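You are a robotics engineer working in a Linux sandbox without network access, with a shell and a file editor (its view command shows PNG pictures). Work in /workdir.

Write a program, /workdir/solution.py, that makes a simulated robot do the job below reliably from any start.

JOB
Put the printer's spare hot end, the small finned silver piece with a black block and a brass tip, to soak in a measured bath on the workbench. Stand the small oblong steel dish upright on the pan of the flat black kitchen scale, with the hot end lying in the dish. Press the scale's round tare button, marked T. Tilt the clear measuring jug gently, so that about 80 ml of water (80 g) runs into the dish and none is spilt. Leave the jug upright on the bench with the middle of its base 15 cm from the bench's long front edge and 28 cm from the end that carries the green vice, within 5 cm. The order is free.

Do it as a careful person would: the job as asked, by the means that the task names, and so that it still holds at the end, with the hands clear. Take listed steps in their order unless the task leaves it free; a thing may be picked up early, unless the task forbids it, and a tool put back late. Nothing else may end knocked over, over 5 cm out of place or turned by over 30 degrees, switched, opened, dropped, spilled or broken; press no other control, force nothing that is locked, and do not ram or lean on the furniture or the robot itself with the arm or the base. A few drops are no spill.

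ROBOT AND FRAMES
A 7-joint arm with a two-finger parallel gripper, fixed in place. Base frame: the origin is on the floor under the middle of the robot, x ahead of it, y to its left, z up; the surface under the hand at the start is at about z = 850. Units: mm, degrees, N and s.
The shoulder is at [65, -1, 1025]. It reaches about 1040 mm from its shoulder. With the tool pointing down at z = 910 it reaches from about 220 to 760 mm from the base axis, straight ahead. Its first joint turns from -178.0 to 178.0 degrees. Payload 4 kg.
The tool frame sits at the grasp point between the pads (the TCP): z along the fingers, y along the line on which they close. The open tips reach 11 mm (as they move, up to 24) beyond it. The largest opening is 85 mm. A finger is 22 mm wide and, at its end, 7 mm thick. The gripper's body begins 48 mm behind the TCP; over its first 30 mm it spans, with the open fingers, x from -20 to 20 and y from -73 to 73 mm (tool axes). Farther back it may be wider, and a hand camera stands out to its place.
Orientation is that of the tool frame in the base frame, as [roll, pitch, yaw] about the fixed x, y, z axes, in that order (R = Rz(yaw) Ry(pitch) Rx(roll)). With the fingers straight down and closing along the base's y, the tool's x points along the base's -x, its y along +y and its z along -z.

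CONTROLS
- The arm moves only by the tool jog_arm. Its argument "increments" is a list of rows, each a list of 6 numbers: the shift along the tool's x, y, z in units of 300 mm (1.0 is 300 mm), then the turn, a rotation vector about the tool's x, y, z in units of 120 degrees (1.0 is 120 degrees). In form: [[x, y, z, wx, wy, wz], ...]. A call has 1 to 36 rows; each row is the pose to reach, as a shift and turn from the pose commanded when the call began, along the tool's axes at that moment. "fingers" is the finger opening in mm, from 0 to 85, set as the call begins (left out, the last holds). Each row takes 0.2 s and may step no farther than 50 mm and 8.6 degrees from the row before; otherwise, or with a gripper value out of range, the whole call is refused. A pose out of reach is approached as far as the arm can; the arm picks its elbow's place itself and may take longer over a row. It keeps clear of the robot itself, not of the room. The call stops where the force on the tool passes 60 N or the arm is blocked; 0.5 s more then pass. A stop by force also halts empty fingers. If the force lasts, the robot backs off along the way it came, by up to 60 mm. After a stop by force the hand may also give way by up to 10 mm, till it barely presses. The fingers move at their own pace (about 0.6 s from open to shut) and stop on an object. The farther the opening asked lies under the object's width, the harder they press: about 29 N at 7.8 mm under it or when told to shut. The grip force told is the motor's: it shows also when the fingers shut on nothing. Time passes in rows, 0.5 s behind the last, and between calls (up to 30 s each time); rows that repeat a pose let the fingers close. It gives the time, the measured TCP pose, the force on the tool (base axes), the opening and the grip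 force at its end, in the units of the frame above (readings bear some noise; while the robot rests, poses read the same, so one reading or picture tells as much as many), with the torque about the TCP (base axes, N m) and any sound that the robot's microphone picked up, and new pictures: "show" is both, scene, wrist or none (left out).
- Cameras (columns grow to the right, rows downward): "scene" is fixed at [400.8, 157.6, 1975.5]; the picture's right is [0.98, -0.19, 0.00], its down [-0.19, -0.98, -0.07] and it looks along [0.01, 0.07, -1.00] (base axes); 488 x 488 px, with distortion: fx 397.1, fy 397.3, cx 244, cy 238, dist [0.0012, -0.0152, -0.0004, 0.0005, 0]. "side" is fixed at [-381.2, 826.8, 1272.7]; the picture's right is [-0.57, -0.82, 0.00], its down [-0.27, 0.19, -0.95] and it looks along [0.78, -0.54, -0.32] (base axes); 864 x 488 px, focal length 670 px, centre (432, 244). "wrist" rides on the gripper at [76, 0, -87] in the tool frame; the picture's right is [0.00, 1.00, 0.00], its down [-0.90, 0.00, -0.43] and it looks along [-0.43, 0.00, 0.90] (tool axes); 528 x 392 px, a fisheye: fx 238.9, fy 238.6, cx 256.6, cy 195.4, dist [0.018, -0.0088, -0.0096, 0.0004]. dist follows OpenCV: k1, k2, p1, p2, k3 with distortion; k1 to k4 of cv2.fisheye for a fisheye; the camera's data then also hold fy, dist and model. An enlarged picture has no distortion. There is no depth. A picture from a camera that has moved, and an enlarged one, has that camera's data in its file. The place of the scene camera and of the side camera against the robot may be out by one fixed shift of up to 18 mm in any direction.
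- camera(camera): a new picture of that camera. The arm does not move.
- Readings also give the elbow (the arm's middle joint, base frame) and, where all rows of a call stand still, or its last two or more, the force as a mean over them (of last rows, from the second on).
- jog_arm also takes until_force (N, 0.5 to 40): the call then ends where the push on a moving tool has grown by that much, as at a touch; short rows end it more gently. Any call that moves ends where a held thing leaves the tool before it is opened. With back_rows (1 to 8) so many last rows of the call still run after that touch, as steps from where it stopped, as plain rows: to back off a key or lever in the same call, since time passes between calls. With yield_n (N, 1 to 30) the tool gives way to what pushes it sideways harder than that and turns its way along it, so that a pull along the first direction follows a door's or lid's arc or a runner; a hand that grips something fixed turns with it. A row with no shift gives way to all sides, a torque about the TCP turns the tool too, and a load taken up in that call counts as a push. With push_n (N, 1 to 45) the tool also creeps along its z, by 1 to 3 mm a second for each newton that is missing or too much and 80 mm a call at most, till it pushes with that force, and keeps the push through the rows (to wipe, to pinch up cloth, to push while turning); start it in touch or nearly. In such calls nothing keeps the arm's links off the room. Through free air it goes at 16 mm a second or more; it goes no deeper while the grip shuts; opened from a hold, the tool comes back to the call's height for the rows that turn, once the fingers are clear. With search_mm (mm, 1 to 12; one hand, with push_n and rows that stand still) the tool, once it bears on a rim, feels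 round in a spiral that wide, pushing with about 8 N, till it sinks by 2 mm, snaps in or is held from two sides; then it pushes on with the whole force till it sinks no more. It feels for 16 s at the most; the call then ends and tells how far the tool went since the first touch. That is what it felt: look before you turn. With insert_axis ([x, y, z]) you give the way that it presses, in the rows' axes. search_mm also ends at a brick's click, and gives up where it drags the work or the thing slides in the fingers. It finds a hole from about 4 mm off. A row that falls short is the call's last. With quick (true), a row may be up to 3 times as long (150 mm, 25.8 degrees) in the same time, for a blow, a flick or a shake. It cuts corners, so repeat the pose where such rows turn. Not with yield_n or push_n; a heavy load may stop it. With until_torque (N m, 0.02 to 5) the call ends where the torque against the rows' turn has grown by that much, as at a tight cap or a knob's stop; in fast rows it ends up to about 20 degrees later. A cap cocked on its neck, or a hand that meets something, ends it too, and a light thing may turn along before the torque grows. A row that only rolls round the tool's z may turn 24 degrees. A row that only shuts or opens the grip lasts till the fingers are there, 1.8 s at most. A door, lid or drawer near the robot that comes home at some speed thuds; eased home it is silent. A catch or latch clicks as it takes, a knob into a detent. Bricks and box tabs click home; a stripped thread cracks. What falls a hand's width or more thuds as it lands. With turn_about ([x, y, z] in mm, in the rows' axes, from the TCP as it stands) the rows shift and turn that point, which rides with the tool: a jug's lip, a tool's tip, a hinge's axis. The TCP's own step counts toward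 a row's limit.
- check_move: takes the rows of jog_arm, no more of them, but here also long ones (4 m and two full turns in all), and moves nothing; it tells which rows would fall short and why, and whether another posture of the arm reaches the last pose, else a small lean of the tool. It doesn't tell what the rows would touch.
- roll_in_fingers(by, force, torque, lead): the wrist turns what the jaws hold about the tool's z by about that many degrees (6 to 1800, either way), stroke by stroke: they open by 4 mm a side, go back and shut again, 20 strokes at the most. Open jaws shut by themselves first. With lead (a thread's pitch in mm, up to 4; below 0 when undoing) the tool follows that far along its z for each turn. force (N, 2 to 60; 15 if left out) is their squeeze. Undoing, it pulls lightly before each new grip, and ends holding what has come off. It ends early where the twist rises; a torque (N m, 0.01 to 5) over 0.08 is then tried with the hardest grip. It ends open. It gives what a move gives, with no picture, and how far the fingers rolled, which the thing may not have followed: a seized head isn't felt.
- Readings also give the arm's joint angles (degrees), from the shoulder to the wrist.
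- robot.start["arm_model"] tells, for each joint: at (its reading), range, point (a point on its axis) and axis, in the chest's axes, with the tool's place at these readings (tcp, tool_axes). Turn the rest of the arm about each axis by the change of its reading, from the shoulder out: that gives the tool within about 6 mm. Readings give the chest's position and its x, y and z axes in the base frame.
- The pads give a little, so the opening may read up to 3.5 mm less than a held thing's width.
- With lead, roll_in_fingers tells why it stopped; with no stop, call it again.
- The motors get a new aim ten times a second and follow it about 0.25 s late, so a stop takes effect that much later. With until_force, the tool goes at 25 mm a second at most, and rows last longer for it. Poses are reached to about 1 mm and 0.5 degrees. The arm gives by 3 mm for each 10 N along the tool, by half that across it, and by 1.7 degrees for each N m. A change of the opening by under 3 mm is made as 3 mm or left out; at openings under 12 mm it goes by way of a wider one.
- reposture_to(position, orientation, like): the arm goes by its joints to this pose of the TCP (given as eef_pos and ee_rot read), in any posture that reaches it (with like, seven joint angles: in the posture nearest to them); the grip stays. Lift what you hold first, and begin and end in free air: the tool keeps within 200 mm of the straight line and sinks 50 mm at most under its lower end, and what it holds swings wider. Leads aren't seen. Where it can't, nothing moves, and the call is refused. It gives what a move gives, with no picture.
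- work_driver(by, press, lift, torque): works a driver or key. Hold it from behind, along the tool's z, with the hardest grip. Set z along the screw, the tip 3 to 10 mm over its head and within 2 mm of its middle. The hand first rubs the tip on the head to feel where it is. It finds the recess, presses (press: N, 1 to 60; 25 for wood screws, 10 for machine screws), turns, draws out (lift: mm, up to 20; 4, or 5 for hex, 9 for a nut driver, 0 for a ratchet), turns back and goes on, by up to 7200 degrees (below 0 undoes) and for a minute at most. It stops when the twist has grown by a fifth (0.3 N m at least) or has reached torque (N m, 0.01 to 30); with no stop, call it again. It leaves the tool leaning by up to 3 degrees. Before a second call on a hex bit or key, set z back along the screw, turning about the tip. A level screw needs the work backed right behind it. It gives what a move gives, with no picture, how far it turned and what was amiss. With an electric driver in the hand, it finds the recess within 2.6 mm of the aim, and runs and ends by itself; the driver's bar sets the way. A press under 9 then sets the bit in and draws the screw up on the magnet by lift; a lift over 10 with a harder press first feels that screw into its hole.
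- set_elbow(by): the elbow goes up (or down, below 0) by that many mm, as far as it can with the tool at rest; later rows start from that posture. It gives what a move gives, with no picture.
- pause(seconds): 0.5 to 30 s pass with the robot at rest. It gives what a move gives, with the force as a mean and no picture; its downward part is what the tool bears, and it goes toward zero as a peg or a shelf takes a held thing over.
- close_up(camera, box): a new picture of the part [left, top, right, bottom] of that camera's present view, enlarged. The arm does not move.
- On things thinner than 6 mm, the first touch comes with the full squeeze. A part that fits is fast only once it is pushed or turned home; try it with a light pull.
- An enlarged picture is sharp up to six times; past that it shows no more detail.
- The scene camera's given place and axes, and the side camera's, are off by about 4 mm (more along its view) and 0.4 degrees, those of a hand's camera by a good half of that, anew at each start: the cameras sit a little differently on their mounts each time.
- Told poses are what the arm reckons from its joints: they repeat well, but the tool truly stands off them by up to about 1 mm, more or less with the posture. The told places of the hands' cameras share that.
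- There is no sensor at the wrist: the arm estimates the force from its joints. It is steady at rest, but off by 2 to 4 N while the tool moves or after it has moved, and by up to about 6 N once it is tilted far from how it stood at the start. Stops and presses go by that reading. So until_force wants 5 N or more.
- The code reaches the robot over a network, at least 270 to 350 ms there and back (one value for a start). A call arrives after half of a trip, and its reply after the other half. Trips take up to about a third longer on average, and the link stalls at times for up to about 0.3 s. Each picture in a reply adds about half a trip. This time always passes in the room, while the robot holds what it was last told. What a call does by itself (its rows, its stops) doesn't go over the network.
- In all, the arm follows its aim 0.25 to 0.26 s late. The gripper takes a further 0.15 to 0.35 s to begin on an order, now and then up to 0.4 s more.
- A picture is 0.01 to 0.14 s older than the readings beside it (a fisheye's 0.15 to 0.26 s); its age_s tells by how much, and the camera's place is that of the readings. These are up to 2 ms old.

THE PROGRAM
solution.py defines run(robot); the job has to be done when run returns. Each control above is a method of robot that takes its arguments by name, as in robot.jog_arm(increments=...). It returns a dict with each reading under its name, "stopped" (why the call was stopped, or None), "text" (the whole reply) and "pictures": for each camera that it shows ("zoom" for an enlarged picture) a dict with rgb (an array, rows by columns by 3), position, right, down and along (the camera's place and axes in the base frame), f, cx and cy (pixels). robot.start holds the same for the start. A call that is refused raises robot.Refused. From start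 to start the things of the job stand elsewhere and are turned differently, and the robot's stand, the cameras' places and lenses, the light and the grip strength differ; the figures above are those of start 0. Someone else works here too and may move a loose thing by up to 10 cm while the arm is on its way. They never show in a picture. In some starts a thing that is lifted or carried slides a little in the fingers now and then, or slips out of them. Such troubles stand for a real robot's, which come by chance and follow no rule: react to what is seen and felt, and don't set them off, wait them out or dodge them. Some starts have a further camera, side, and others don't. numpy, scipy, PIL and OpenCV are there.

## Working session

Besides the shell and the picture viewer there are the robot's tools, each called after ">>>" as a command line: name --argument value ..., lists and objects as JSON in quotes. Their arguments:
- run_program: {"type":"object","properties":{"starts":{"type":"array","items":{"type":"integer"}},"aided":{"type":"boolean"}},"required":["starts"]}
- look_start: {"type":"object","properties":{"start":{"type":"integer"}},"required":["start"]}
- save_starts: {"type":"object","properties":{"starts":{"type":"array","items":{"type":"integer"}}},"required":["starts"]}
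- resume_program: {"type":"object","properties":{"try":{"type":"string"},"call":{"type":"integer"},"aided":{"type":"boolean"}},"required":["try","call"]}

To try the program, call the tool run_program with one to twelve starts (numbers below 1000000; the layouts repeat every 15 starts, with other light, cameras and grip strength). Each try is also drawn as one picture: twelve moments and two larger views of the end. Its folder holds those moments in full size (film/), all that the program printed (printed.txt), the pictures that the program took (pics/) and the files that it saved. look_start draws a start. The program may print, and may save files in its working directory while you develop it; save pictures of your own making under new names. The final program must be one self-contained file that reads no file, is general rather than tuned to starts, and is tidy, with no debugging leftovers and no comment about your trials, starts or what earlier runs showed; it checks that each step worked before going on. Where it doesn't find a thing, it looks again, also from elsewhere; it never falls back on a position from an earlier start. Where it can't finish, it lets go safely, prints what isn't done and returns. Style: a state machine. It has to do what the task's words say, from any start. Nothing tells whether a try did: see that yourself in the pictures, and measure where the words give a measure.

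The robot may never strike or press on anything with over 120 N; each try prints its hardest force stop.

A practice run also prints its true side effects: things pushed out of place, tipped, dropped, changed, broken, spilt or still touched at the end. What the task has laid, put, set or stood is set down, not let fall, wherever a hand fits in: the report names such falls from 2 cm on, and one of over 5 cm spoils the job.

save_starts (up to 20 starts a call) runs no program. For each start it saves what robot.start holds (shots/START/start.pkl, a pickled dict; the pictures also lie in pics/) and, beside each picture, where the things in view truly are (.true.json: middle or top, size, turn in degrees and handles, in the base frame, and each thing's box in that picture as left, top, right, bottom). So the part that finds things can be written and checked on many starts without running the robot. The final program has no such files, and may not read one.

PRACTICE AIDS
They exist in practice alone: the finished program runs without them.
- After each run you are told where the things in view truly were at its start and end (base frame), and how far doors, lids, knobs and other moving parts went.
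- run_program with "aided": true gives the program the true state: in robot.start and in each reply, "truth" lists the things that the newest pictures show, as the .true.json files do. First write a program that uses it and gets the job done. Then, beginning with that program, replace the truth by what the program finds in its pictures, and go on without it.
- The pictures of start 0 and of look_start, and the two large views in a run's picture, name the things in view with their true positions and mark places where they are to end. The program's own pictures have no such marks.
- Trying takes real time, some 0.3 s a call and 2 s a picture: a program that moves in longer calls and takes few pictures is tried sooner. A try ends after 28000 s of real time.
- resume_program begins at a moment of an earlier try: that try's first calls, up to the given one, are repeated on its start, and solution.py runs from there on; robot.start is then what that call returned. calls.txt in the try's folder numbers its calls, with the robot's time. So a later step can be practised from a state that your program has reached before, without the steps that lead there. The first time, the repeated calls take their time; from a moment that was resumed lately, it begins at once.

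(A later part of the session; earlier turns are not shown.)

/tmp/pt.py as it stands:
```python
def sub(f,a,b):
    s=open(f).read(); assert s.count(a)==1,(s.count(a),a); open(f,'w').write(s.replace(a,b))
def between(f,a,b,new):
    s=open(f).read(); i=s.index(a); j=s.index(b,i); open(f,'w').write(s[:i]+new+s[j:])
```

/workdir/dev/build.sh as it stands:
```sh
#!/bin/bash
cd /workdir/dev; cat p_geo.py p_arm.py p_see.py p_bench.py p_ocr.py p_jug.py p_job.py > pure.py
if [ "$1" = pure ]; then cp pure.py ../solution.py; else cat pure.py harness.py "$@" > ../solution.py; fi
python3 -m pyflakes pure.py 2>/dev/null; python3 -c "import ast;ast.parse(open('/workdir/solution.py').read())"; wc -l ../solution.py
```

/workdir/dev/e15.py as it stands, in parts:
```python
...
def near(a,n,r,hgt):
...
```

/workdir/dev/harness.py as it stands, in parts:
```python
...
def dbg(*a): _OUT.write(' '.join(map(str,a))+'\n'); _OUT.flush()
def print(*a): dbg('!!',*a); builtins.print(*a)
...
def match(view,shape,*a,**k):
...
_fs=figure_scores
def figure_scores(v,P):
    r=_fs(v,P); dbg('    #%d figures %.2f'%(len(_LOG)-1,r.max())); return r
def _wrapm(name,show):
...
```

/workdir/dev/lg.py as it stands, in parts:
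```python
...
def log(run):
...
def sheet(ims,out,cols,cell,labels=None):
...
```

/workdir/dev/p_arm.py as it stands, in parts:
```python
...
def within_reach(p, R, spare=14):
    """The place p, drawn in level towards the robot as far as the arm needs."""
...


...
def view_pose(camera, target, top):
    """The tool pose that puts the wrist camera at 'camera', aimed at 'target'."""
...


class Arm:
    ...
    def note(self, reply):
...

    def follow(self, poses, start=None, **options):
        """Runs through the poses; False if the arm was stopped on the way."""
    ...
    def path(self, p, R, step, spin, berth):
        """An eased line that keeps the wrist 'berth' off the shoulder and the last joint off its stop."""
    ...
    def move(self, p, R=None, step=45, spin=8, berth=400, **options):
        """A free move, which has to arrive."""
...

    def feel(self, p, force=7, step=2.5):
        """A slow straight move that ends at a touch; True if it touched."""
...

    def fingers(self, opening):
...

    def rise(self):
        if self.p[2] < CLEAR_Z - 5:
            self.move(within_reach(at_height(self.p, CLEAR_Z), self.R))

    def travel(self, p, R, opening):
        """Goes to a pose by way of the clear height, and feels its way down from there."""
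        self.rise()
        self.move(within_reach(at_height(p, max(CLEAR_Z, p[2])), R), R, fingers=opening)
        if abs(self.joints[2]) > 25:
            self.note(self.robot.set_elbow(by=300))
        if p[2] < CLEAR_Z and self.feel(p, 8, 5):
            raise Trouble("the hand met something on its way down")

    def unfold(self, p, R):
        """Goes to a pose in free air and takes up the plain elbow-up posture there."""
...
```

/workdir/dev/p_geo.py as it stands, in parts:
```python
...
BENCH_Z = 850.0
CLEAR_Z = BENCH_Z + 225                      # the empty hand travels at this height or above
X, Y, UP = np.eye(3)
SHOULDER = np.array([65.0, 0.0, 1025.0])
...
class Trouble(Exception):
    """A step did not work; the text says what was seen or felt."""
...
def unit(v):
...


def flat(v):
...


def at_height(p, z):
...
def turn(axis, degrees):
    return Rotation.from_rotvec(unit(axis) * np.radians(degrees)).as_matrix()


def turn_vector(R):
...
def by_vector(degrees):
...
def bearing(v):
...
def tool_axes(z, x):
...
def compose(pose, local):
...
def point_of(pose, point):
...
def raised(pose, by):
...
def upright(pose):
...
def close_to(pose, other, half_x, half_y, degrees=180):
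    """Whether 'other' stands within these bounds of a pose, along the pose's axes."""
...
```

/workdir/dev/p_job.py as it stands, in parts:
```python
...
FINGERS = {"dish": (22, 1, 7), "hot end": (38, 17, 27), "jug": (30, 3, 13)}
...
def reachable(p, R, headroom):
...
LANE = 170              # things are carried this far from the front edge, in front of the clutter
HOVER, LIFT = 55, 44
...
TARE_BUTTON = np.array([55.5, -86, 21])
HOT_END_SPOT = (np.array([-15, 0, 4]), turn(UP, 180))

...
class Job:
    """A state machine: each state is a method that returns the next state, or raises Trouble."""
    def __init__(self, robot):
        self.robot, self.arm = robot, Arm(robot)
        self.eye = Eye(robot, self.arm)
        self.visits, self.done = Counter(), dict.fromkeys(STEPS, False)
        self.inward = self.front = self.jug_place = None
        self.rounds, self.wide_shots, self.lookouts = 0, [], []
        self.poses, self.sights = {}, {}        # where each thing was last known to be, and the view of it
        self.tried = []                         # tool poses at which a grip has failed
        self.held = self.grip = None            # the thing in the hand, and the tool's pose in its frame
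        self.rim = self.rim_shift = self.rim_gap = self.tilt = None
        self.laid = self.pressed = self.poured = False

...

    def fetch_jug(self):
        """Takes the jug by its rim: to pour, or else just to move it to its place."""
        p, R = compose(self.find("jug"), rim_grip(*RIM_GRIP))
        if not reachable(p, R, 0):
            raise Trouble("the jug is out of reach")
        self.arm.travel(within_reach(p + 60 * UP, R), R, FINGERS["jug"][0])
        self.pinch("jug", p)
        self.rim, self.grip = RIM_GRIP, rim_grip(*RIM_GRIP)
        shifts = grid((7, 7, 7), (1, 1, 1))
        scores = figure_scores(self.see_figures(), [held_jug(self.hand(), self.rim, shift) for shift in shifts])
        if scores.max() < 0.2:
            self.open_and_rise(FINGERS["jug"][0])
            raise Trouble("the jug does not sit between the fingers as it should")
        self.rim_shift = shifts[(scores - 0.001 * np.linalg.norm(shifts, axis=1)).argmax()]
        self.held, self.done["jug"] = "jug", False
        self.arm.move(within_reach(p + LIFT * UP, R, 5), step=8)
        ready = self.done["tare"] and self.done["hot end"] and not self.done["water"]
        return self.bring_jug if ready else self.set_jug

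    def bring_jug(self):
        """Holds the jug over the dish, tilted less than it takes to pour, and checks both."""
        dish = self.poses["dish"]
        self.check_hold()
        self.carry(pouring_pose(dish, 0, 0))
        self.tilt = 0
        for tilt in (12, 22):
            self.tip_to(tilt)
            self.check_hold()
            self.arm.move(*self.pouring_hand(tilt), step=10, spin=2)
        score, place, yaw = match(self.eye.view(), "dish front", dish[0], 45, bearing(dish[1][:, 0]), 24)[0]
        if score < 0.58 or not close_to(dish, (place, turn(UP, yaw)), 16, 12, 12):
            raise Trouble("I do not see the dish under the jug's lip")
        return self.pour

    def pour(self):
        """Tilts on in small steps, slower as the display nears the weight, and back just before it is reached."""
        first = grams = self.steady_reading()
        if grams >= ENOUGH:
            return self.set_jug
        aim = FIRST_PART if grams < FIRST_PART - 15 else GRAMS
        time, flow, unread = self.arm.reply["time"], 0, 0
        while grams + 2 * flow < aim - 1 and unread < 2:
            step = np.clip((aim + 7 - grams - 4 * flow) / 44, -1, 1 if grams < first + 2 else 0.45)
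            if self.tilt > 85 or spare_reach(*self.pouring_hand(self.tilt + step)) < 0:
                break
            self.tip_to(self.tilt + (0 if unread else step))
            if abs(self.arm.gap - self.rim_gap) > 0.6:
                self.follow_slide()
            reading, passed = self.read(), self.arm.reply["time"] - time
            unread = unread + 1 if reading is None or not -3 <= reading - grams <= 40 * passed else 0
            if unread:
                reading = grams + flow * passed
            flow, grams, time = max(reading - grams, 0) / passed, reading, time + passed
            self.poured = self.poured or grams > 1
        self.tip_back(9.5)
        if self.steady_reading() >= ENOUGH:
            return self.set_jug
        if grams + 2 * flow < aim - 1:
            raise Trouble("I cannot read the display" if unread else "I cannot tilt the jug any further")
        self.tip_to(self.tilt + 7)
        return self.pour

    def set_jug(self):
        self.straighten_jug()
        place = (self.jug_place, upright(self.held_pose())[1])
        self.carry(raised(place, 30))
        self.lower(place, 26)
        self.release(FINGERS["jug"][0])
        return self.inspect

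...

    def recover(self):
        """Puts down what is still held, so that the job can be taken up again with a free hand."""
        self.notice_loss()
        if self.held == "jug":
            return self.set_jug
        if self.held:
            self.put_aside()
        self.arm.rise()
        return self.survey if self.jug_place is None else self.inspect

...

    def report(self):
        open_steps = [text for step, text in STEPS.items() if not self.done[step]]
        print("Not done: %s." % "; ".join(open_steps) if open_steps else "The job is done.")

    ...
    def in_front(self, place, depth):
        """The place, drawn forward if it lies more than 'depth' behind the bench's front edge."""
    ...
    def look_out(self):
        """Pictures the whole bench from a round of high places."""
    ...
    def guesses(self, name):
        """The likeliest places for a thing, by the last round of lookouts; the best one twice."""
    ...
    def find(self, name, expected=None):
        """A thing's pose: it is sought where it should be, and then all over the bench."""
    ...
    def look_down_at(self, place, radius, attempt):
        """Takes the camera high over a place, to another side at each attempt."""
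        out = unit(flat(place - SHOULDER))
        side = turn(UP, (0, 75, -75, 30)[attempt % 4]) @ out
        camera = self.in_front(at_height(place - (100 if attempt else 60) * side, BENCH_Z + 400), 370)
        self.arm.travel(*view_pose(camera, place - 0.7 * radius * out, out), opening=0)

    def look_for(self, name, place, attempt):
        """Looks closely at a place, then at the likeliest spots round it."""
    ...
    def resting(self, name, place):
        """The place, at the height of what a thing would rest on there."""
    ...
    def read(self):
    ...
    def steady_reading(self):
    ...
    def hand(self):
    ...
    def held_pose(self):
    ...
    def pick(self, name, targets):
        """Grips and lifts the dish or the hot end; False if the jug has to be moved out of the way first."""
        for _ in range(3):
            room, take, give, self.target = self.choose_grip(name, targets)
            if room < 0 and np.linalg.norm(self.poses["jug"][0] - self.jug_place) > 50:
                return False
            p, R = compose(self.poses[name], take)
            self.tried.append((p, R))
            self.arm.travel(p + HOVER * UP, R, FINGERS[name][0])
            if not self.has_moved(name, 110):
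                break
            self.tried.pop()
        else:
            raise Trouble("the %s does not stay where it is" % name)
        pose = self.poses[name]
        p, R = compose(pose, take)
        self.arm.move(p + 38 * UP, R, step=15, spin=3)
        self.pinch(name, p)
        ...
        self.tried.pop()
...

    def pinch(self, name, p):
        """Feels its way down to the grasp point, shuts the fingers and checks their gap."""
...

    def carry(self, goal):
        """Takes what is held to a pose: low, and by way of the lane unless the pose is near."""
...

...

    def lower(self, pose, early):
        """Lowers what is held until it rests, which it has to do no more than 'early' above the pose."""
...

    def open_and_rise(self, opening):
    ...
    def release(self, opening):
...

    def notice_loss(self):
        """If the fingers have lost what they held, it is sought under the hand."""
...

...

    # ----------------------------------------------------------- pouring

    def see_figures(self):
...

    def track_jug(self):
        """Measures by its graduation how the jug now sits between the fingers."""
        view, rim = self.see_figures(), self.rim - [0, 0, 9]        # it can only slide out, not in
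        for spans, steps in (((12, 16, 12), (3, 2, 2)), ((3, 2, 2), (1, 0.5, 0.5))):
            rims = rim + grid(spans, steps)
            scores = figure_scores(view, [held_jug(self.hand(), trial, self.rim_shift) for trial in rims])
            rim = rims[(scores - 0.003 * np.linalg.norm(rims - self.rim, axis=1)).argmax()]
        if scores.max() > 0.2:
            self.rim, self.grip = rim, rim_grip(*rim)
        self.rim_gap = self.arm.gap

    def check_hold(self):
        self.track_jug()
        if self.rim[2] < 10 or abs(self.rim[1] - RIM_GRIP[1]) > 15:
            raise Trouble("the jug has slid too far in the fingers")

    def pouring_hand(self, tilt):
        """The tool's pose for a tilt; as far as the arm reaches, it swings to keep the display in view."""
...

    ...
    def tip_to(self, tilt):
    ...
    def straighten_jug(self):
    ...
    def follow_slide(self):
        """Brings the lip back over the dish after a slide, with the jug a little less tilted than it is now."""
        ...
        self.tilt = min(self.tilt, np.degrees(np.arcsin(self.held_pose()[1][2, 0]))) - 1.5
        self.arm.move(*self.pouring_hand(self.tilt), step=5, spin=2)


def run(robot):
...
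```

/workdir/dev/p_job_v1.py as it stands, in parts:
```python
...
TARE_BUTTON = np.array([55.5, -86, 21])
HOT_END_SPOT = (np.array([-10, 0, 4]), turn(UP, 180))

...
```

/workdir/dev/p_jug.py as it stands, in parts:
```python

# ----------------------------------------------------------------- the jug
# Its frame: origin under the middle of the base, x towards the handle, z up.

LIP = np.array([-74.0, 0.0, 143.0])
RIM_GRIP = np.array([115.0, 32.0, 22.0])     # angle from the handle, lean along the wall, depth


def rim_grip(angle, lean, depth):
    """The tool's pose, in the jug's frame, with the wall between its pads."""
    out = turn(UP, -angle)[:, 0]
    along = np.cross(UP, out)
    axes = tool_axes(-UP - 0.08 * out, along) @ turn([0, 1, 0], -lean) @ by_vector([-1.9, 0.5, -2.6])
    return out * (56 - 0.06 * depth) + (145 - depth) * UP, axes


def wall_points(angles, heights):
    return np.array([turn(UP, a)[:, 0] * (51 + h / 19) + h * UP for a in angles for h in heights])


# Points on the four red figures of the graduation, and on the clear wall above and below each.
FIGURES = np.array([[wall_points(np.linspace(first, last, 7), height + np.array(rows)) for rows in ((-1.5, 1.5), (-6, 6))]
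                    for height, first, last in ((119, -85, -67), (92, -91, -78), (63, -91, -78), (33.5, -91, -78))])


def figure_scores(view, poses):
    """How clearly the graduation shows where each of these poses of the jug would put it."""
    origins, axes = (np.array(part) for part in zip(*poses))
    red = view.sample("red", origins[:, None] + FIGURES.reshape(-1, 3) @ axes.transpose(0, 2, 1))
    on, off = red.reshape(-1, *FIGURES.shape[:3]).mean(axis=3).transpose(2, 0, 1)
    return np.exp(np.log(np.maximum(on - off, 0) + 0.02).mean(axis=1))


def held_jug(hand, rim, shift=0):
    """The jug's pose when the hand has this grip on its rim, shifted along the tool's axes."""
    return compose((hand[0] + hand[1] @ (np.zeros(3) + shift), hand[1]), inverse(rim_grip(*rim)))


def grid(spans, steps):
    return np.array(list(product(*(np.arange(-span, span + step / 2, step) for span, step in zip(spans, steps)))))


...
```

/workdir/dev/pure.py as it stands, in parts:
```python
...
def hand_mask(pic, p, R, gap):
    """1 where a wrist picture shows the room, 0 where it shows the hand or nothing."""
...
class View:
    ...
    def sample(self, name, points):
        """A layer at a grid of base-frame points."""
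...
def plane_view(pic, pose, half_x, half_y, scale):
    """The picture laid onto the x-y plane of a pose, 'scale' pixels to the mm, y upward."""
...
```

View /workdir/dev/m0.png

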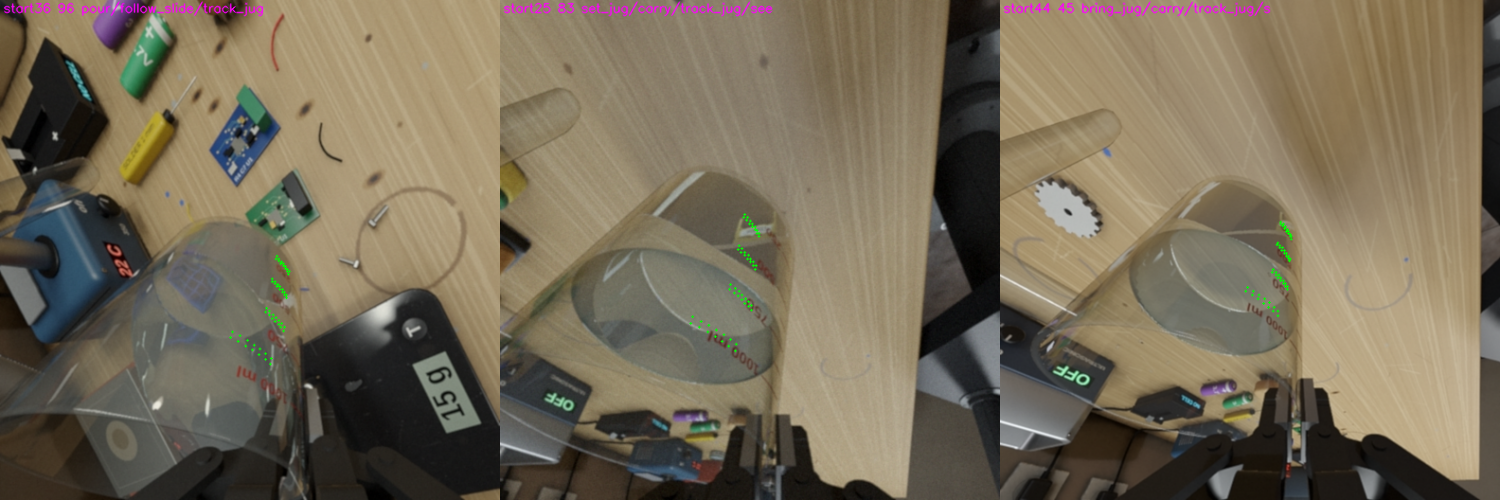

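```bash
cd /workdir/dev; for f in job jug geo arm see; do cp p_$f.py /tmp/p_${f}_v2.py; done; cat > /tmp/e.py <<'E'
exec(open('/tmp/pt.py').read())
sub('p_geo.py','''    return Rotation.from_rotvec(unit(axis) * np.radians(degrees)).as_matrix()
''','''    return by_vector(np.multiply.outer(degrees, unit(axis)))
''')
open('p_jug.py','w').write('''

# ----------------------------------------------------------------- the jug
# Its frame: origin under the middle of the base, x towards the handle, z up.

LIP, HEEL = np.array([-74.0, 0.0, 143.0]), np.array([-52.0, 0.0, 0.0])

# Grips on the rim: angle from the handle, lean along the wall, depth. Only the first one is for pouring.
RIM_GRIPS = [(115, 32, 22), (125, 32, 22), (105, 32, 22), (135, 26, 22), (95, 26, 22), (145, 20, 22)]


def rim_grip(angle, lean, depth):
    """The tool's pose, in the jug's frame, with the wall between its pads; arrays give many poses."""
    side = turn(UP, -angle)
    axes = side @ tool_axes(-UP - 0.08 * X, Y) @ turn(Y, -lean) @ by_vector([-1.9, 0.5, -2.6])
    depth = np.expand_dims(depth, -1)
    return side[..., 0] * (56 - 0.06 * depth) + (145 - depth) * UP, axes


def wall_points(angles, heights):
    return np.array([turn(UP, a)[:, 0] * (51 + h / 19) + h * UP for a in angles for h in heights])


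# Points on the red figures of the graduation and on its unit, and on the clear wall above and below each.
FIGURES = np.array([[wall_points(np.linspace(first, last, 7), height + np.array(rows)) for rows in ((-1.5, 1.5), (-6, 6))]
                    for height, first, last in ((119, -75, -66), (119, -88, -78), (92, -91, -78), (63, -91, -78),
                                                (33.5, -91, -78))])


def figure_scores(view, hand, rims, shifts):
    """How clearly the graduation shows where these grips, shifted along the tool's axes, would put it."""
    places, axes = rim_grip(*np.transpose(rims))
    in_hand = (FIGURES.reshape(-1, 3) - places[..., None, :]) @ axes + shifts[..., None, :]
    red = view.sample("red", hand[0] + in_hand @ hand[1].T)
    on, off = red.reshape(-1, *FIGURES.shape[:3]).mean(axis=3).transpose(2, 0, 1)
    return np.exp(np.log(np.maximum(on - off, 0) + 0.02).mean(axis=1))


def grid(spans, steps):
    return np.array(list(product(*(np.arange(-span, span + step / 2, step) for span, step in zip(spans, steps)))))


def pouring_pose(dish, tilt, swing):
    """The tilted jug: its heel low beside the scale, its lip over the dish, its handle swung towards the display's side."""
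    axes = turn(UP, -swing) @ turn(Y, -tilt)
    forward, _, height = axes @ (LIP - HEEL)
    lip = [max(-5, 90 + forward), 0, 12 + height + np.interp(tilt, [22, 35, 65, 90], [18, 0, 0, 45])]
    return compose(dish, (lip - axes @ LIP, axes))
''')
J='p_job.py'
sub(J,'np.array([-15, 0, 4])','np.array([-10, 0, 4])')
sub(J,'''        self.rim = self.rim_shift = self.rim_gap = self.tilt = None
''','''        self.rim = self.first_rim = self.rim_shift = self.rim_gap = self.tilt = None
''')
between(J,'    def fetch_jug(self):','    def pour(self):','''    def fetch_jug(self):
        """Takes the jug by its rim: to pour, or else just to move it to its place."""
        jug = self.find("jug")
        rim = next((rim for rim in RIM_GRIPS if reachable(*compose(jug, rim_grip(*rim)), 0)), None)
        if rim is None:
            raise Trouble("the jug is out of reach")
        self.rim, self.first_rim, self.grip = rim, rim, rim_grip(*rim)
        p, R = compose(jug, self.grip)
        self.arm.travel(within_reach(p + 60 * UP, R), R, FINGERS["jug"][0])
        self.pinch("jug", p)
        shifts = grid((7, 7, 7), (1, 1, 1))
        scores = figure_scores(self.see_figures(), self.hand(), rim, shifts)
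        if scores.max() < 0.18:
            self.open_and_rise(FINGERS["jug"][0])
            raise Trouble("the jug does not sit between the fingers as it should")
        self.rim_shift = shifts[(scores - 0.001 * np.linalg.norm(shifts, axis=1)).argmax()]
        self.held, self.done["jug"] = "jug", False
        self.arm.move(within_reach(p + LIFT * UP, R, 5), step=8)
        ready = self.done["tare"] and self.done["hot end"] and not self.done["water"]
        return self.bring_jug if ready and rim == RIM_GRIPS[0] else self.set_jug

    def bring_jug(self):
        """Holds the jug over the dish, tilted less than it takes to pour, and checks both."""
        dish = self.poses["dish"]
        self.carry(pouring_pose(dish, 0, 0))
        self.tilt = 0
        for tilt in (13, 24):
            self.tip_to(tilt)
            self.follow_slide()
        score, place, yaw = match(self.eye.view(), "dish front", dish[0], 45, bearing(dish[1][:, 0]), 24)[0]
        if score < 0.58 or not close_to(dish, (place, turn(UP, yaw)), 16, 12, 12):
            raise Trouble("I do not see the dish under the jug's lip")
        return self.pour

''')
sub(J,'''        place = (self.jug_place, upright(self.held_pose())[1])
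''','''        place = (self.jug_place, self.poses["scale"][1])
''')
between(J,'    def recover(self):','    def report(self):','''    def recover(self):
        self.free_hand()
        return self.survey if self.jug_place is None else self.inspect

    def give_up(self):
        self.free_hand()
        return self.report

''')
sub(J,'''        camera = self.in_front(at_height(place - (100 if attempt else 60) * side, BENCH_Z + 400), 370)
        self.arm.travel(*view_pose(camera, place - 0.7 * radius * out, out), opening=0)
''','''        camera = at_height(place - (100 if attempt else 60) * side, BENCH_Z + 400)
        camera += out * max(0, 430 - (camera - SHOULDER) @ out)
        self.arm.travel(*view_pose(self.in_front(camera, 370), place - 0.7 * radius * out, out), opening=0)
''')
sub(J,'''            if room < 0 and np.linalg.norm(self.poses["jug"][0] - self.jug_place) > 50:
                return False
''','''            jug = self.poses["jug"][0]
            if (room < 0 or jug @ self.inward - self.front < LANE + 60) and np.linalg.norm(jug - self.jug_place) > 50:
                return False
''')
between(J,'    def carry(self, goal):','    def lower(self','''    def carry(self, goal, strict=True):
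        """Takes what is held to a pose: low, and by way of the lane unless the pose is near."""
        if self.held == "jug":
            self.track_jug()
        (start, axes), (end, end_axes) = upright(self.held_pose()), goal
        clear = max(start[2], self.resting(self.held, start)[2] + LIFT)
        legs = [(at_height(start, max(clear, end[2])), axes)]
        if np.linalg.norm(flat(end - start)) > 160:
            leave, enter = (at_height(self.in_front(place, LANE), BENCH_Z + LIFT) for place in (start, end))
            legs = [(at_height(start, clear), axes), (at_height((start + leave) / 2, clear), axes), (leave, axes),
                    (enter, end_axes), (at_height((enter + end) / 2, max(enter[2], end[2])), end_axes)]
        for pose in legs + [goal]:
            if self.held == "jug" and strict:
                self.check_hold()
            if self.shift(pose) > 30 and self.held == "jug":
                self.track_jug()
                self.shift(pose)

    def shift(self, pose):
        """Takes what is held straight to a pose, and tells how far that was."""
        p, R = compose(pose, self.grip)
        p = within_reach(p, R, 0)
        way = np.linalg.norm(p - self.arm.p) + np.linalg.norm(turn_vector(self.arm.R.T @ R))
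        if way > 4:
            self.arm.move(p, R, step=min(way / 3 + 5, 25 if self.held == "jug" else 45), berth=250)
        return way

''')
between(J,'    def notice_loss(self):','    # ----------------------------------------------------------- pouring','''    def free_hand(self):
        """Sets what is held down on the lane; what the fingers have lost will be sought under the hand."""
        if self.held and self.arm.gap < 0.8:
            self.poses[self.held] = self.held_pose()
            self.held = self.tilt = None
        if self.held:
            self.straighten_jug()
            place, axes = upright(self.held_pose())
            self.carry((at_height(self.in_front(place, LANE), BENCH_Z + LIFT), axes), strict=False)
            self.arm.feel(self.arm.p - (LIFT + 35) * UP, 6)
            self.release(FINGERS[self.held][0])
        self.arm.rise()

''')
between(J,'    def track_jug(self):','    def pouring_hand(self','''    def track_jug(self):
        """Measures by its graduation how the jug now sits between the fingers."""
        view, rim = self.see_figures(), np.r_[self.rim[:2], 8]
        for spans, steps in (((12, 16, 22), (3, 2, 2)), ((3, 2, 2), (1, 0.5, 0.5))):
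            rims = rim + grid(spans, steps)
            scores = figure_scores(view, self.hand(), rims, self.rim_shift)
            change = np.maximum(rims - self.rim, [-np.inf, -np.inf, 0])     # it slides out more readily than in
            rim = rims[(scores - 0.003 * np.linalg.norm(change, axis=1)).argmax()]
        if scores.max() > 0.18:
            self.rim, self.grip = rim, rim_grip(*rim)
        self.rim_gap = self.arm.gap

    def check_hold(self):
        if self.rim[2] < 8 or abs(self.rim[1] - self.first_rim[1]) > 16:
            raise Trouble("the jug has slid too far in the fingers")

''')
sub(J,'''        self.arm.move(*self.pouring_hand(self.tilt), step=5, spin=2)
''','''        self.arm.move(*self.pouring_hand(self.tilt), step=5, spin=2)
        self.check_hold()
''')
A='p_arm.py'
sub(A,'''        self.move(within_reach(at_height(p, max(CLEAR_Z, p[2])), R), R, fingers=opening)
        if abs(self.joints[2]) > 25:
            self.note(self.robot.set_elbow(by=300))
''','''        above = within_reach(at_height(p, max(CLEAR_Z, p[2])), R)
        arrived = self.follow(self.path(above, R, 45, 8, 400), fingers=opening)
        if self.stopped:
            raise Trouble("the hand was stopped on its way (%s)" % self.stopped)
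        if abs(self.joints[2]) > 25:
            self.note(self.robot.set_elbow(by=300))
        if not arrived or abs(self.joints[2]) > 70:
            self.rise(60)
            self.unfold(within_reach(at_height(p, max(CLEAR_Z + 60, p[2])), R), R)
            self.move(above, R)
''')
sub(A,'''    def rise(self):
        if self.p[2] < CLEAR_Z - 5:
            self.move(within_reach(at_height(self.p, CLEAR_Z), self.R))
''','''    def rise(self, extra=0):
        if self.p[2] < CLEAR_Z + extra - 5:
            self.move(within_reach(at_height(self.p, CLEAR_Z + extra), self.R))
''')
sub('harness.py','''def figure_scores(v,P):
    r=_fs(v,P)''','''def figure_scores(*a):
    r=_fs(*a)''')
E
python3 /tmp/e.py; ./build.sh; python3 - <<'E'
import time
exec(open('/workdir/dev/pure.py').read()); new=rim_grip
print(rim_grip(115,32,22)); print([a[1] for a in rim_grip(*np.transpose(RIM_GRIPS[1::-1]))])
ns=dict(globals()); exec(open('/tmp/p_jug_v2.py').read(),ns); print(ns['rim_grip'](115,32,22))
D=(np.zeros(3),np.eye(3))
for t in (0,12,22,30,35,50,65): P=pouring_pose(D,t,0); print(t,point_of(P,LIP).round(),point_of(P,HEEL).round())
E
grep -n "stopped\|short" ../runs/027_start34/calls.txt | head -5; head -5 ../runs/027_start34/calls.txt; grep -n "left the tool" ../runs/027_start34/calls.txt; grep -n " 27[3-7]\." ../runs/027_start34/calls.txt
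```

```text
1271 ../solution.py
(array([-23.10876655, -49.5569098 , 123.        ]), array([[ 0.80837958, -0.36999218, -0.45785178],
       [-0.28092848, -0.92597699,  0.2522812 ],
       [-0.51730228, -0.07531536, -0.85248223]]))
[array([-23.10876655, -49.5569098 , 123.        ]), array([[ 0.80837958, -0.36999218, -0.45785178],
       [-0.28092848, -0.92597699,  0.2522812 ],
       [-0.51730228, -0.07531536, -0.85248223]])]
(array([-23.10876655, -49.5569098 , 123.        ]), array([[ 0.80837958, -0.36999218, -0.45785178],
       [-0.28092848, -0.92597699,  0.2522812 ],
       [-0.51730228, -0.07531536, -0.85248223]]))
0 [ 68.   0. 173.] [90.  0. 30.]
12 [ 39.   0. 165.] [90.  0. 30.]
22 [ 16.   0. 154.] [90.  0. 30.]
30 [ -1.   0. 132.] [90.  0. 19.]
35 [ -5.   0. 117.] [95.  0. 12.]
50 [-5.  0. 87.] [119.   0.  12.]
65 [-5.  0. 52.] [134.   0.  12.]
1 0.3 s camera
2 0.8 s camera
3 10.1 s reposture_to
4 11.8 s jog_arm
5 12.1 s camera
121:121 274.8 s jog_arm
122:122 276.7 s jog_arm
```

```bash
cd /workdir/dev; cat > /tmp/e.py <<'E'
exec(open('/tmp/pt.py').read())
J='p_job.py'
sub(J,'''            self.poured = self.poured or grams > 1
''','')
sub(J,'''        first = grams = self.steady_reading()
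''','''        self.poured = True
        first = grams = self.steady_reading()
''')
E
python3 /tmp/e.py; cat > e22.py <<'E'

_loc2=locate
def locate(view,shape,centre,reach,*a):
    r=_loc2(view,shape,centre,reach,*a)
    t=_T.get('spare hot end')
    if shape=='hot end' and t:
        dbg('       truth',t['centre'],t['yaw'],t.get('tilt')); return 0.9, at_height(np.array(t['centre'],float),centre[2]), t['yaw']
    return r
_tare=Job.tare
def tare(self):
    n=self.visits[self.tare]
    for k in (1,2): self.look_for('hot end',self.poses['hot end'][0],k)
    if n>3: return self.report
    sc=self.poses['scale']
    spot=(at_height(self.in_front(point_of(sc,[150+60*n,0,0]),190),BENCH_Z),sc[1]@turn(UP,180+25*(n-2)))
    self.pick('hot end',[spot]); self.carry(raised(spot,44))
    c=spot[0]+33*UP; P=(c,spot[1]@turn(X,62)); P=(c-11*P[1][:,2],P[1])
    self.arm.move(*compose(raised(P,15),self.grip),step=10,spin=5); self.arm.feel(compose(P,self.grip)[0],8)
    self.poses['hot end']=spot; self.held=None; self.arm.fingers(40); self.arm.move(self.arm.p-40*self.arm.R[:,2]+20*UP,step=15); self.laid=False
    self.look_out(); self.guesses('hot end')
    self.look_for('hot end',spot[0],0)
    for k in (1,2): self.look_for('hot end',self.poses['hot end'][0],k)
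    self.visits[self.fetch_hot_end]=self.visits[self.lay_hot_end]=0
    return self.fetch_hot_end
Job.tare=tare
E
./build.sh e22.py
```

```text
1296 ../solution.py
```

>>> run_program --starts '[45,47,49,53]' --aided true

```text
start 45: the program ran to its end; ended at 175 s after 83 calls; force stops 0; side effects: none; picture: runs/028_start45/film.png
truly, at the start (base frame, mm): spare hot end middle [525.0, 240.0, 861.0], turned -136.0 degrees; steel dish middle [622.0, 304.0, 864.0], turned -139.0 degrees; kitchen scale tare button middle [206.0, 529.0, 869.0], slid to -0.0 (shut 0.0, open 2.0); measuring jug middle [686.0, 191.0, 922.0], turned -45.0 degrees; workbench top [403.0, 347.0, 850.0], turned -135.0 degrees; kitchen scale pan top [241.0, 641.0, 868.0], turned -45.0 degrees; nail brush middle [452.0, 297.0, 867.0], turned -53.0 degrees; small bolt middle [261.0, 455.0, 854.0], turned -115.0 degrees; blue circuit board middle [399.0, 414.0, 858.0], turned -125.0 degrees; green circuit board middle [346.0, 467.0, 858.0], turned -135.0 degrees; small bolt middle [273.0, 492.0, 854.0], turned -5.0 degrees; cordless soldering iron middle [545.0, 559.0, 1029.0], turned -135.0 degrees; green battery cell middle [514.0, 362.0, 859.0], turned -130.0 degrees; blue wire end middle [315.0, 535.0, 851.0], turned -120.0 degrees; purple battery cell middle [549.0, 327.0, 859.0], turned -142.0 degrees
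truly, at the end (base frame, mm): spare hot end middle [108.0, 480.0, 861.0], turned 134.0 degrees; steel dish middle [252.0, 649.0, 882.0], turned -45.0 degrees; kitchen scale tare button middle [206.0, 529.0, 869.0], slid to -0.0 (shut 0.0, open 2.0); measuring jug middle [686.0, 191.0, 922.0], turned -45.0 degrees; workbench top [403.0, 347.0, 850.0], turned -135.0 degrees; kitchen scale pan top [241.0, 641.0, 868.0], turned -45.0 degrees; small bolt middle [261.0, 455.0, 854.0], turned -115.0 degrees; small bolt middle [273.0, 492.0, 854.0], turned -5.0 degrees; kitchen scale middle [228.0, 629.0, 859.0], turned -45.0 degrees; blue wire end middle [315.0, 535.0, 851.0], turned -120.0 degrees; black wire end middle [317.0, 411.0, 851.0], turned -35.0 degrees; paste dabber middle [132.0, 702.0, 875.0], turned -115.0 degrees; green circuit board middle [346.0, 467.0, 858.0], turned -135.0 degrees; sanding block middle [71.0, 742.0, 865.0], turned -135.0 degrees; dryer dial middle [159.0, 767.0, 892.0], turned to 0.0 degrees (shut 0.0, open 270.0); half printed block middle [385.0, 555.0, 858.0], turned -108.0 degrees
truly, parts that move: kitchen scale tare button slides from 0 (shut) to 2 (open) mm: -0 at the start, -0 to -0 on the way, -0 at the end; dryer dial turns from 0 (shut) to 270 (open) degrees: 0 at the start, 0 to 0 on the way, 0 at the end; hot plate dial turns from 0 (shut) to 220 (open) degrees: 0 at the start, 0 to 0 on the way, 0 at the end; soldering dial turns from 0 (shut) to 220 (open) degrees: 0 at the start, 0 to 0 on the way, 0 at the end; bath dial turns from 0 (shut) to 120 (open) degrees: 0 at the start, 0 to 0 on the way, 0 at the end; sprung charger contact slides from 0 (shut) to 5 (open) mm: -0 at the start, -0 to -0 on the way, -0 at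 the end
Not done: the hot end is not lying in the dish; the scale is not tared; the dish does not hold about 80 g of water; the jug is not standing at its place.

start 47: the program ran to its end; ended at 235 s after 102 calls; force stops 0; side effects: none; picture: runs/028_start47/film.png
truly, at the start (base frame, mm): spare hot end middle [605.0, 237.0, 861.0], turned -155.0 degrees; steel dish middle [693.0, 304.0, 864.0], turned -139.0 degrees; kitchen scale tare button middle [277.0, 529.0, 869.0], slid to -0.0 (shut 0.0, open 2.0); measuring jug middle [757.0, 191.0, 922.0], turned -45.0 degrees; workbench top [474.0, 347.0, 850.0], turned -135.0 degrees; kitchen scale pan top [312.0, 641.0, 868.0], turned -45.0 degrees; nail brush middle [523.0, 297.0, 867.0], turned -53.0 degrees; blue circuit board middle [470.0, 414.0, 858.0], turned -125.0 degrees
truly, at the end (base frame, mm): spare hot end middle [658.0, 234.0, 861.0], turned -165.0 degrees; steel dish middle [320.0, 649.0, 882.0], turned -45.0 degrees; kitchen scale tare button middle [277.0, 529.0, 869.0], slid to -0.0 (shut 0.0, open 2.0); measuring jug middle [757.0, 191.0, 922.0], turned -45.0 degrees; workbench top [474.0, 347.0, 850.0], turned -135.0 degrees; kitchen scale pan top [312.0, 641.0, 868.0], turned -45.0 degrees; nail brush middle [523.0, 297.0, 867.0], turned -53.0 degrees; small bolt middle [656.0, 151.0, 854.0], turned 65.0 degrees; purple battery cell middle [620.0, 327.0, 859.0], turned -142.0 degrees; green battery cell middle [585.0, 362.0, 859.0], turned -130.0 degrees; printed gear middle [742.0, 71.0, 854.0], turned -135.0 degrees; solder wire dispenser middle [564.0, 419.0, 858.0], turned -132.0 degrees; blue circuit board middle [470.0, 414.0, 858.0], turned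 -125.0 degrees; cordless soldering iron middle [615.0, 559.0, 1029.0], turned -135.0 degrees; bath dial middle [858.0, 236.0, 887.0], turned to 0.0 degrees (shut 0.0, open 120.0); cell charger middle [714.0, 431.0, 866.0], turned -135.0 degrees
truly, parts that move: kitchen scale tare button slides from 0 (shut) to 2 (open) mm: -0 at the start, -0 to -0 on the way, -0 at the end; dryer dial turns from 0 (shut) to 270 (open) degrees: 0 at the start, 0 to 0 on the way, 0 at the end; bath dial turns from 0 (shut) to 120 (open) degrees: 0 at the start, 0 to 0 on the way, 0 at the end; hot plate dial turns from 0 (shut) to 220 (open) degrees: 0 at the start, 0 to 0 on the way, 0 at the end; soldering dial turns from 0 (shut) to 220 (open) degrees: 0 at the start, 0 to 0 on the way, 0 at the end; sprung charger contact slides from 0 (shut) to 5 (open) mm: -0 at the start, -0 to -0 on the way, -0 at the end
fetch hot end: the hot end is out of reach
fetch hot end: the hot end is out of reach
fetch hot end: the hot end is out of reach
fetch hot end: the hot end is out of reach
fetch hot end: the hot end is out of reach
fetch hot end: the hot end is out of reach
fetch hot end: the hot end is out of reach
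fetch hot end: the hot end is out of reach
Not done: the hot end is not lying in the dish; the scale is not tared; the dish does not hold about 80 g of water; the jug is not standing at its place.

start 49: the program ran to its end; ended at 394 s after 170 calls; force stops 0; side effects: none; picture: runs/028_start49/film.png
truly, at the start (base frame, mm): spare hot end middle [633.0, 232.0, 861.0], turned -105.0 degrees; steel dish middle [555.0, 138.0, 864.0], turned 164.0 degrees; kitchen scale tare button middle [277.0, 529.0, 869.0], slid to -0.0 (shut 0.0, open 2.0); measuring jug middle [757.0, 191.0, 922.0], turned -45.0 degrees; workbench top [474.0, 347.0, 850.0], turned -135.0 degrees; kitchen scale pan top [312.0, 641.0, 868.0], turned -45.0 degrees; small bolt middle [656.0, 151.0, 854.0], turned 65.0 degrees
truly, at the end (base frame, mm): spare hot end middle [308.0, 663.0, 883.0], turned 134.0 degrees; steel dish middle [315.0, 654.0, 882.0], turned -45.0 degrees; kitchen scale tare button middle [277.0, 529.0, 869.0], slid to -0.0 (shut 0.0, open 2.0); measuring jug middle [686.0, -54.0, 922.0], turned -37.0 degrees; workbench top [474.0, 347.0, 850.0], turned -135.0 degrees; kitchen scale pan top [312.0, 641.0, 868.0], turned -45.0 degrees; paste dabber middle [203.0, 702.0, 875.0], turned -115.0 degrees; dryer dial middle [230.0, 767.0, 892.0], turned to 0.0 degrees (shut 0.0, open 270.0); kitchen scale middle [299.0, 629.0, 859.0], turned -45.0 degrees; sanding block middle [141.0, 742.0, 865.0], turned -135.0 degrees; dryer lid middle [288.0, 911.0, 951.0], turned to -0.0 degrees (shut 0.0, open 100.0); snapped print support middle [55.0, 748.0, 858.0], turned -67.0 degrees; hot plate dial middle [459.0, 623.0, 880.0], turned to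 0.0 degrees (shut 0.0, open 220.0); filament dryer middle [283.0, 905.0, 897.0], turned -135.0 degrees; half printed block middle [456.0, 555.0, 858.0], turned -108.0 degrees; printed block middle [53.0, 831.0, 867.0], turned -135.0 degrees
truly, parts that move: kitchen scale tare button slides from 0 (shut) to 2 (open) mm: -0 at the start, -0 to -0 on the way, -0 at the end; soldering dial turns from 0 (shut) to 220 (open) degrees: 0 at the start, 0 to 0 on the way, 0 at the end; dryer dial turns from 0 (shut) to 270 (open) degrees: 0 at the start, 0 to 0 on the way, 0 at the end; bath dial turns from 0 (shut) to 120 (open) degrees: 0 at the start, 0 to 0 on the way, 0 at the end; hot plate dial turns from 0 (shut) to 220 (open) degrees: 0 at the start, 0 to 0 on the way, 0 at the end; vice jaw slides from 0 (shut) to 80 (open) mm: -0 at the start, -0 to -0 on the way, -0 at the end; dryer lid turns from 0 (shut) to 100 (open) degrees: -0 at the start, -0 to -0 on the way, -0 at the end
fetch dish: the dish is not where I last saw it
tare: the fingers met something on their way down to the hot end
tare: the fingers met something on their way down to the hot end
tare: the fingers met something on their way down to the hot end
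Not done: the scale is not tared; the dish does not hold about 80 g of water; the jug is not standing at its place.

start 53: the program ran to its end; ended at 297 s after 131 calls; force stops 0; side effects: none; picture: runs/028_start53/film.png
truly, at the start (base frame, mm): spare hot end middle [599.0, 203.0, 861.0], turned 35.0 degrees; steel dish middle [513.0, 106.0, 864.0], turned -128.0 degrees; kitchen scale tare button middle [242.0, 494.0, 869.0], slid to -0.0 (shut 0.0, open 2.0); measuring jug middle [721.0, 156.0, 922.0], turned -45.0 degrees; workbench top [438.0, 311.0, 850.0], turned -135.0 degrees; kitchen scale pan top [276.0, 606.0, 868.0], turned -45.0 degrees; nail brush middle [488.0, 262.0, 867.0], turned -53.0 degrees; small bolt middle [620.0, 116.0, 854.0], turned 65.0 degrees; purple battery cell middle [584.0, 291.0, 859.0], turned -142.0 degrees; green battery cell middle [549.0, 327.0, 859.0], turned -130.0 degrees; printed gear middle [707.0, 35.0, 854.0], turned -135.0 degrees
truly, at the end (base frame, mm): spare hot end middle [269.0, 612.0, 883.0], turned 134.0 degrees; steel dish middle [275.0, 608.0, 882.0], turned -46.0 degrees; kitchen scale tare button middle [242.0, 494.0, 869.0], slid to -0.0 (shut 0.0, open 2.0); measuring jug middle [721.0, 156.0, 922.0], turned -45.0 degrees; workbench top [438.0, 311.0, 850.0], turned -135.0 degrees; kitchen scale pan top [276.0, 606.0, 868.0], turned -45.0 degrees; paste dabber middle [167.0, 667.0, 875.0], turned -115.0 degrees; kitchen scale middle [264.0, 593.0, 859.0], turned -45.0 degrees; dryer dial middle [194.0, 732.0, 892.0], turned to 0.0 degrees (shut 0.0, open 270.0); sanding block middle [106.0, 707.0, 865.0], turned -135.0 degrees; hot plate dial middle [423.0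, 588.0, 880.0], turned to 0.0 degrees (shut 0.0, open 220.0); snapped print support middle [20.0, 713.0, 858.0], turned -67.0 degrees; dryer lid middle [253.0, 875.0, 951.0], turned to -0.0 degrees (shut 0.0, open 100.0); half printed block middle [421.0, 520.0, 858.0], turned -108.0 degrees; green circuit board middle [382.0, 431.0, 858.0], turned -135.0 degrees; filament dryer middle [247.0, 870.0, 897.0], turned -135.0 degrees
truly, parts that move: kitchen scale tare button slides from 0 (shut) to 2 (open) mm: -0 at the start, -0 to -0 on the way, -0 at the end; bath dial turns from 0 (shut) to 120 (open) degrees: 0 at the start, 0 to 0 on the way, 0 at the end; soldering dial turns from 0 (shut) to 220 (open) degrees: 0 at the start, 0 to 0 on the way, 0 at the end; hot plate dial turns from 0 (shut) to 220 (open) degrees: 0 at the start, 0 to 0 on the way, 0 at the end; dryer dial turns from 0 (shut) to 270 (open) degrees: 0 at the start, 0 to 0 on the way, 0 at the end; dryer lid turns from 0 (shut) to 100 (open) degrees: -0 at the start, -0 to -0 on the way, -0 at the end
tare: the fingers met something on their way down to the hot end
tare: the fingers met something on their way down to the hot end
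tare: the fingers met something on their way down to the hot end
Not done: the scale is not tared; the dish does not hold about 80 g of water; the jug is not standing at its place.
```

```bash
cd /workdir/dev; tail -n 32 ../runs/028_start45/out.txt | cut -c1-170; echo; grep -v "^       truth" ../runs/028_start49/out.txt | sed -n 8,60p | cut -c1-170
```

```text
== inspect t=93 cpu=18 [229.5 629.9 957.1] gap 21.9 q [ 69.  55. -22.  38.  18.  89.  53.]
    #16 recognise locate scale 0.80 [229.1 630.8 850. ] -45 off 1 err [-0.5  2.1] 0
    #17 recognise locate dish 0.86 [253.1 651.2 868. ] -45 off 3 err [-0.8  2.3] 0
    #18 recognise locate hot end 0.85 [527.8 239.9 850. ] -135 off 3 err [-1.9  2. ] 1
       truth [525.0, 240.0, 861.0] -136.0 0
== fetch_hot_end t=106 cpu=21 [ 446.8  198.9 1137.1] gap 0.0 q [31. -3.  4. 99. -1. 57.  1.]
    choose_grip room 25[-16.   0.  33.][   0.    0. -100.]
    #19 recognise locate hot end 0.87 [524.3 241.3 850. ] -135 off 1 err [-0.4 -1.4] 1
       truth [525.0, 240.0, 861.0] -136.0 0
    pinch gap 21.9
    #20 pick locate hot end 0.68 [526.4 242.  850. ] -135 off 2 err [-2.4 -0.5] 1
       truth [525.0, 240.0, 861.0] -136.0 0
== lay_hot_end t=127 cpu=22 [536.6 251.5 927.8] gap 21.9 q [30. 36.  4. 77. -3. 66. 18.]
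    #21 recognise locate dish 0.64 [271.1 631.2 868. ] -45 off 27 err [26.   0.9] 0
== lay_hot_end t=138 cpu=23 [256.8 646.3 948.8] gap 21.9 q [  77.   60.   19.   28.  -16.   94. -114.]
    #22 recognise locate dish 0.71 [253.1 648.2 868. ] 135 off 25 err [1.3 0.2] 0
== lay_hot_end t=141 cpu=23 [275.3 627.3 950. ] gap 21.9 q [  76.   56.   19.   34.  -16.   91. -111.]
    #23 recognise locate dish 0.65 [273.1 629.2 868. ] 135 off 28 err [28.9  0.9] 0
== lay_hot_end t=144 cpu=24 [258.  644.  948.9] gap 21.9 q [  77.   59.   19.   30.  -16.   93. -113.]
    #24 recognise locate dish 0.68 [255.1 650.2 868. ] -48 off 28 err [1.3 3. ] -3
== lay_hot_end t=147 cpu=25 [276.5 625.1 948.8] gap 21.9 q [  76.   56.   19.   35.  -16.   91. -110.]
    #25 recognise locate dish 0.65 [273.1 629.2 868. ] -45 off 28 err [28.9  0.9] 0
== lay_hot_end t=149 cpu=26 [259.1 645.7 948.6] gap 21.9 q [  77.   59.   19.   28.  -16.   94. -116.]
    #26 recognise locate dish 0.67 [253.1 647.2 868. ] 137 off 27 err [ 2.  -0.5] 2
== lay_hot_end t=152 cpu=27 [277.3 624.8 949.8] gap 21.9 q [  76.   56.   18.   36.  -15.   90. -110.]
    #27 recognise locate dish 0.64 [273.1 629.2 868. ] 134 off 27 err [28.9  0.9] -1
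== lay_hot_end t=155 cpu=27 [257.4 643.1 947.8] gap 21.9 q [  77.   58.   18.   30.  -16.   93. -112.]
    #28 recognise locate dish 0.68 [253.1 647.2 868. ] -43 off 27 err [ 2.  -0.5] 2
== give_up t=158 cpu=28 [277.6 625.2 949.8] gap 21.9 q [  76.   56.   18.   35.  -15.   90. -111.]
== report t=174 cpu=28 [ 119.7  467.7 1075.1] gap 37.5 q [  96.   22.   21.   74.   -8.   85. -122.]
!! Not done: the hot end is not lying in the dish; the scale is not tared; the dish does not hold about 80 g of water; the jug is not standing at its place.
goal [608.1 -63.  850. ]

    #12 recognise locate dish 0.83 [554.7 142.  850. ] 163 off 4 err [ 1.4 -3.8] -1
    guesses ('hot end', [[621.3, 238.0], [597.7, 141.0], [513.6, 145.3]])
    #13 recognise locate hot end 0.82 [632.7 234.7 850. ] -103 off 12 err [-2.5 -1. ] 2
== fetch_dish t=63 cpu=18 [ 540.5  205.5 1137.3] gap 0.0 q [42.  9. 23. 87. -5. 58.  5.]
    choose_grip room 36[ 0. 29. 33.][   0.    0. -100.]
    #14 recognise locate dish 0.52 [485.7 143.  850. ] -15 off 69 err [ -3.1 -23.5] -1
!! fetch dish: the dish is not where I last saw it
== recover t=76 cpu=19 [562.6 169.7 937.2] gap 22.0 q [ 26.  35.  13.  78.  -8.  68. -29.]
== inspect t=79 cpu=19 [ 562.8  170.  1076. ] gap 22.0 q [ 25.  31.  14.  59.  -7.  90. -30.]
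    #15 recognise locate scale 0.83 [294.6 629.8 850. ] -45 off 1 err [-3.7 -2.5] 0
    #16 recognise locate dish 0.32 [509.7 116.  850. ] -13 off 52 err [-32.9  -3.1] 1
    #18 recognise locate dish 0.72 [475.7 124.  850. ] -13 off 2 err [ 2.  -2.6] 1
    #19 recognise locate hot end 0.83 [633.7 234.6 850. ] -103 off 3 err [-2.7  0. ] 2
== fetch_dish t=95 cpu=23 [ 552.5  198.9 1137.4] gap 0.0 q [30. 10. 10. 84. -2. 59.  2.]
    choose_grip room 113[ 0. 29. 33.][   0.    0. -100.]
    #20 recognise locate dish 0.67 [476.7 124.  850. ] -14 off 1 err [ 1.  -2.8] 0
    pinch gap 2.9
    #21 pick locate dish 0.54 [477.7 127.  850. ] -14 off 3 err [ 0.8 -1.9] 0
== set_dish t=116 cpu=25 [484.2 151.9 927.5] gap 2.9 q [ 30.  26.  15.  96.  -8.  58. -26.]
    lower early 0.3 gap 2.9
== inspect t=135 cpu=25 [293.9 629.3 956.9] gap 22.0 q [ 65.  60. -22.  28.  19.  94.  60.]
    #22 recognise locate scale 0.81 [294.6 629.8 850. ] -45 off 0 err [-3.7 -2.5] 0
    #23 recognise locate dish 0.85 [309.2 652.1 868. ] -45 off 5 err [-3.4 -1.9] 0
    #24 recognise locate hot end 0.82 [633.7 234.6 850. ] -103 off 3 err [-2.7  0. ] 2
== fetch_hot_end t=150 cpu=27 [ 551.2  197.9 1137.6] gap 0.0 q [23. 10.  2. 85. -1. 58.  1.]
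    choose_grip room -5[-21.   -4.5  33.2][ 20.8  18.7 -96. ]
== fetch_jug t=150 cpu=27 [ 551.2  197.9 1137.6] gap 0.0 q [23. 10.  2. 85. -1. 58.  1.]
    #25 recognise locate jug 0.73 [746.8 205.7 850. ] -46 off 1 err [-4.1  3.2] -0
    pinch gap 6.8
    #26 figures 0.41
== set_jug t=172 cpu=29 [ 694.6  187.3 1018. ] gap 7.2 q [  3.  61.   2.  18. -33. 106. -76.]
    #27 figures 0.43
    #27 figures 0.48
    track_jug (array([115. ,  32. ,  20.5]), array([-2., -7.,  6.]), 7.2)
    #28 figures 0.43
    #28 figures 0.47
    track_jug (array([116.,  32.,  22.]), array([-2., -7.,  6.]), 7.2)
    #29 figures 0.42
    #29 figures 0.46
    track_jug (array([116. ,  32. ,  21.5]), array([-2., -7.,  6.]), 7.2)
    #30 figures 0.48
    #30 figures 0.51
    track_jug (array([115. ,  32.5,  21.5]), array([-2., -7.,  6.]), 7.2)
    lower early 1.1 gap 7.2
== inspect t=194 cpu=29 [ 624.1  -69.6 1029.7] gap 29.5 q [-19.  53.   5.  34. -31. 112. -50.]
    #31 recognise locate scale 0.80 [295.8 629.8 850. ] -45 off 1 err [-2.8 -1.7] 0
    #32 recognise locate dish 0.85 [309.2 652.1 868. ] 135 off 0 err [-3.4 -1.9] 0
    #33 recognise locate hot end 0.82 [633.  234.6 850. ] -103 off 3 err [-2.5 -0.7] 2
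== fetch_hot_end t=215 cpu=31 [ 549.4  197.  1136.5] gap 0.0 q [26. 10.  6. 85. -2. 58.  2.]
    choose_grip room 208[-21.    0.   33.7][ 20.8   0.  -97.8]
    #34 recognise locate hot end 0.85 [629.6 233.3 850. ] -105 off 4 err [-0.4 -3.6] 0
    pinch gap 22.0
    #35 pick locate hot end 0.69 [627.  232.5 850. ] -104 off 6 err [ 1.1 -5.9] 1
```

```bash
cd /workdir/dev; cat > v11.py <<'E'
from lg import *
exec(open('pure.py').read())
ims=[];lb=[]
for r,ns in (('028_start45',(21,22)),('028_start49',(36,)),('028_start53',(21,))):
    L=log(r)
    for n in ns:
        e=L[n]; t=e['truth'].get('steel dish')
        ims.append(e['pic']['rgb']*(0.5+0.5*hand_mask(e['pic'],e['p'],e['R'],e['gap']))[...,None]); lb.append(r[4:]+' '+e['tag'][:40])
        pose=(np.array(t['centre'])+14*UP,turn(UP,t['yaw']))
        ims.append(plane_view(e['pic'],pose,110,80,2.4)); lb.append('')
sheet(ims,'m0.png',4,420,lb)
E
python3 v11.py
```

```text
(no output)
```

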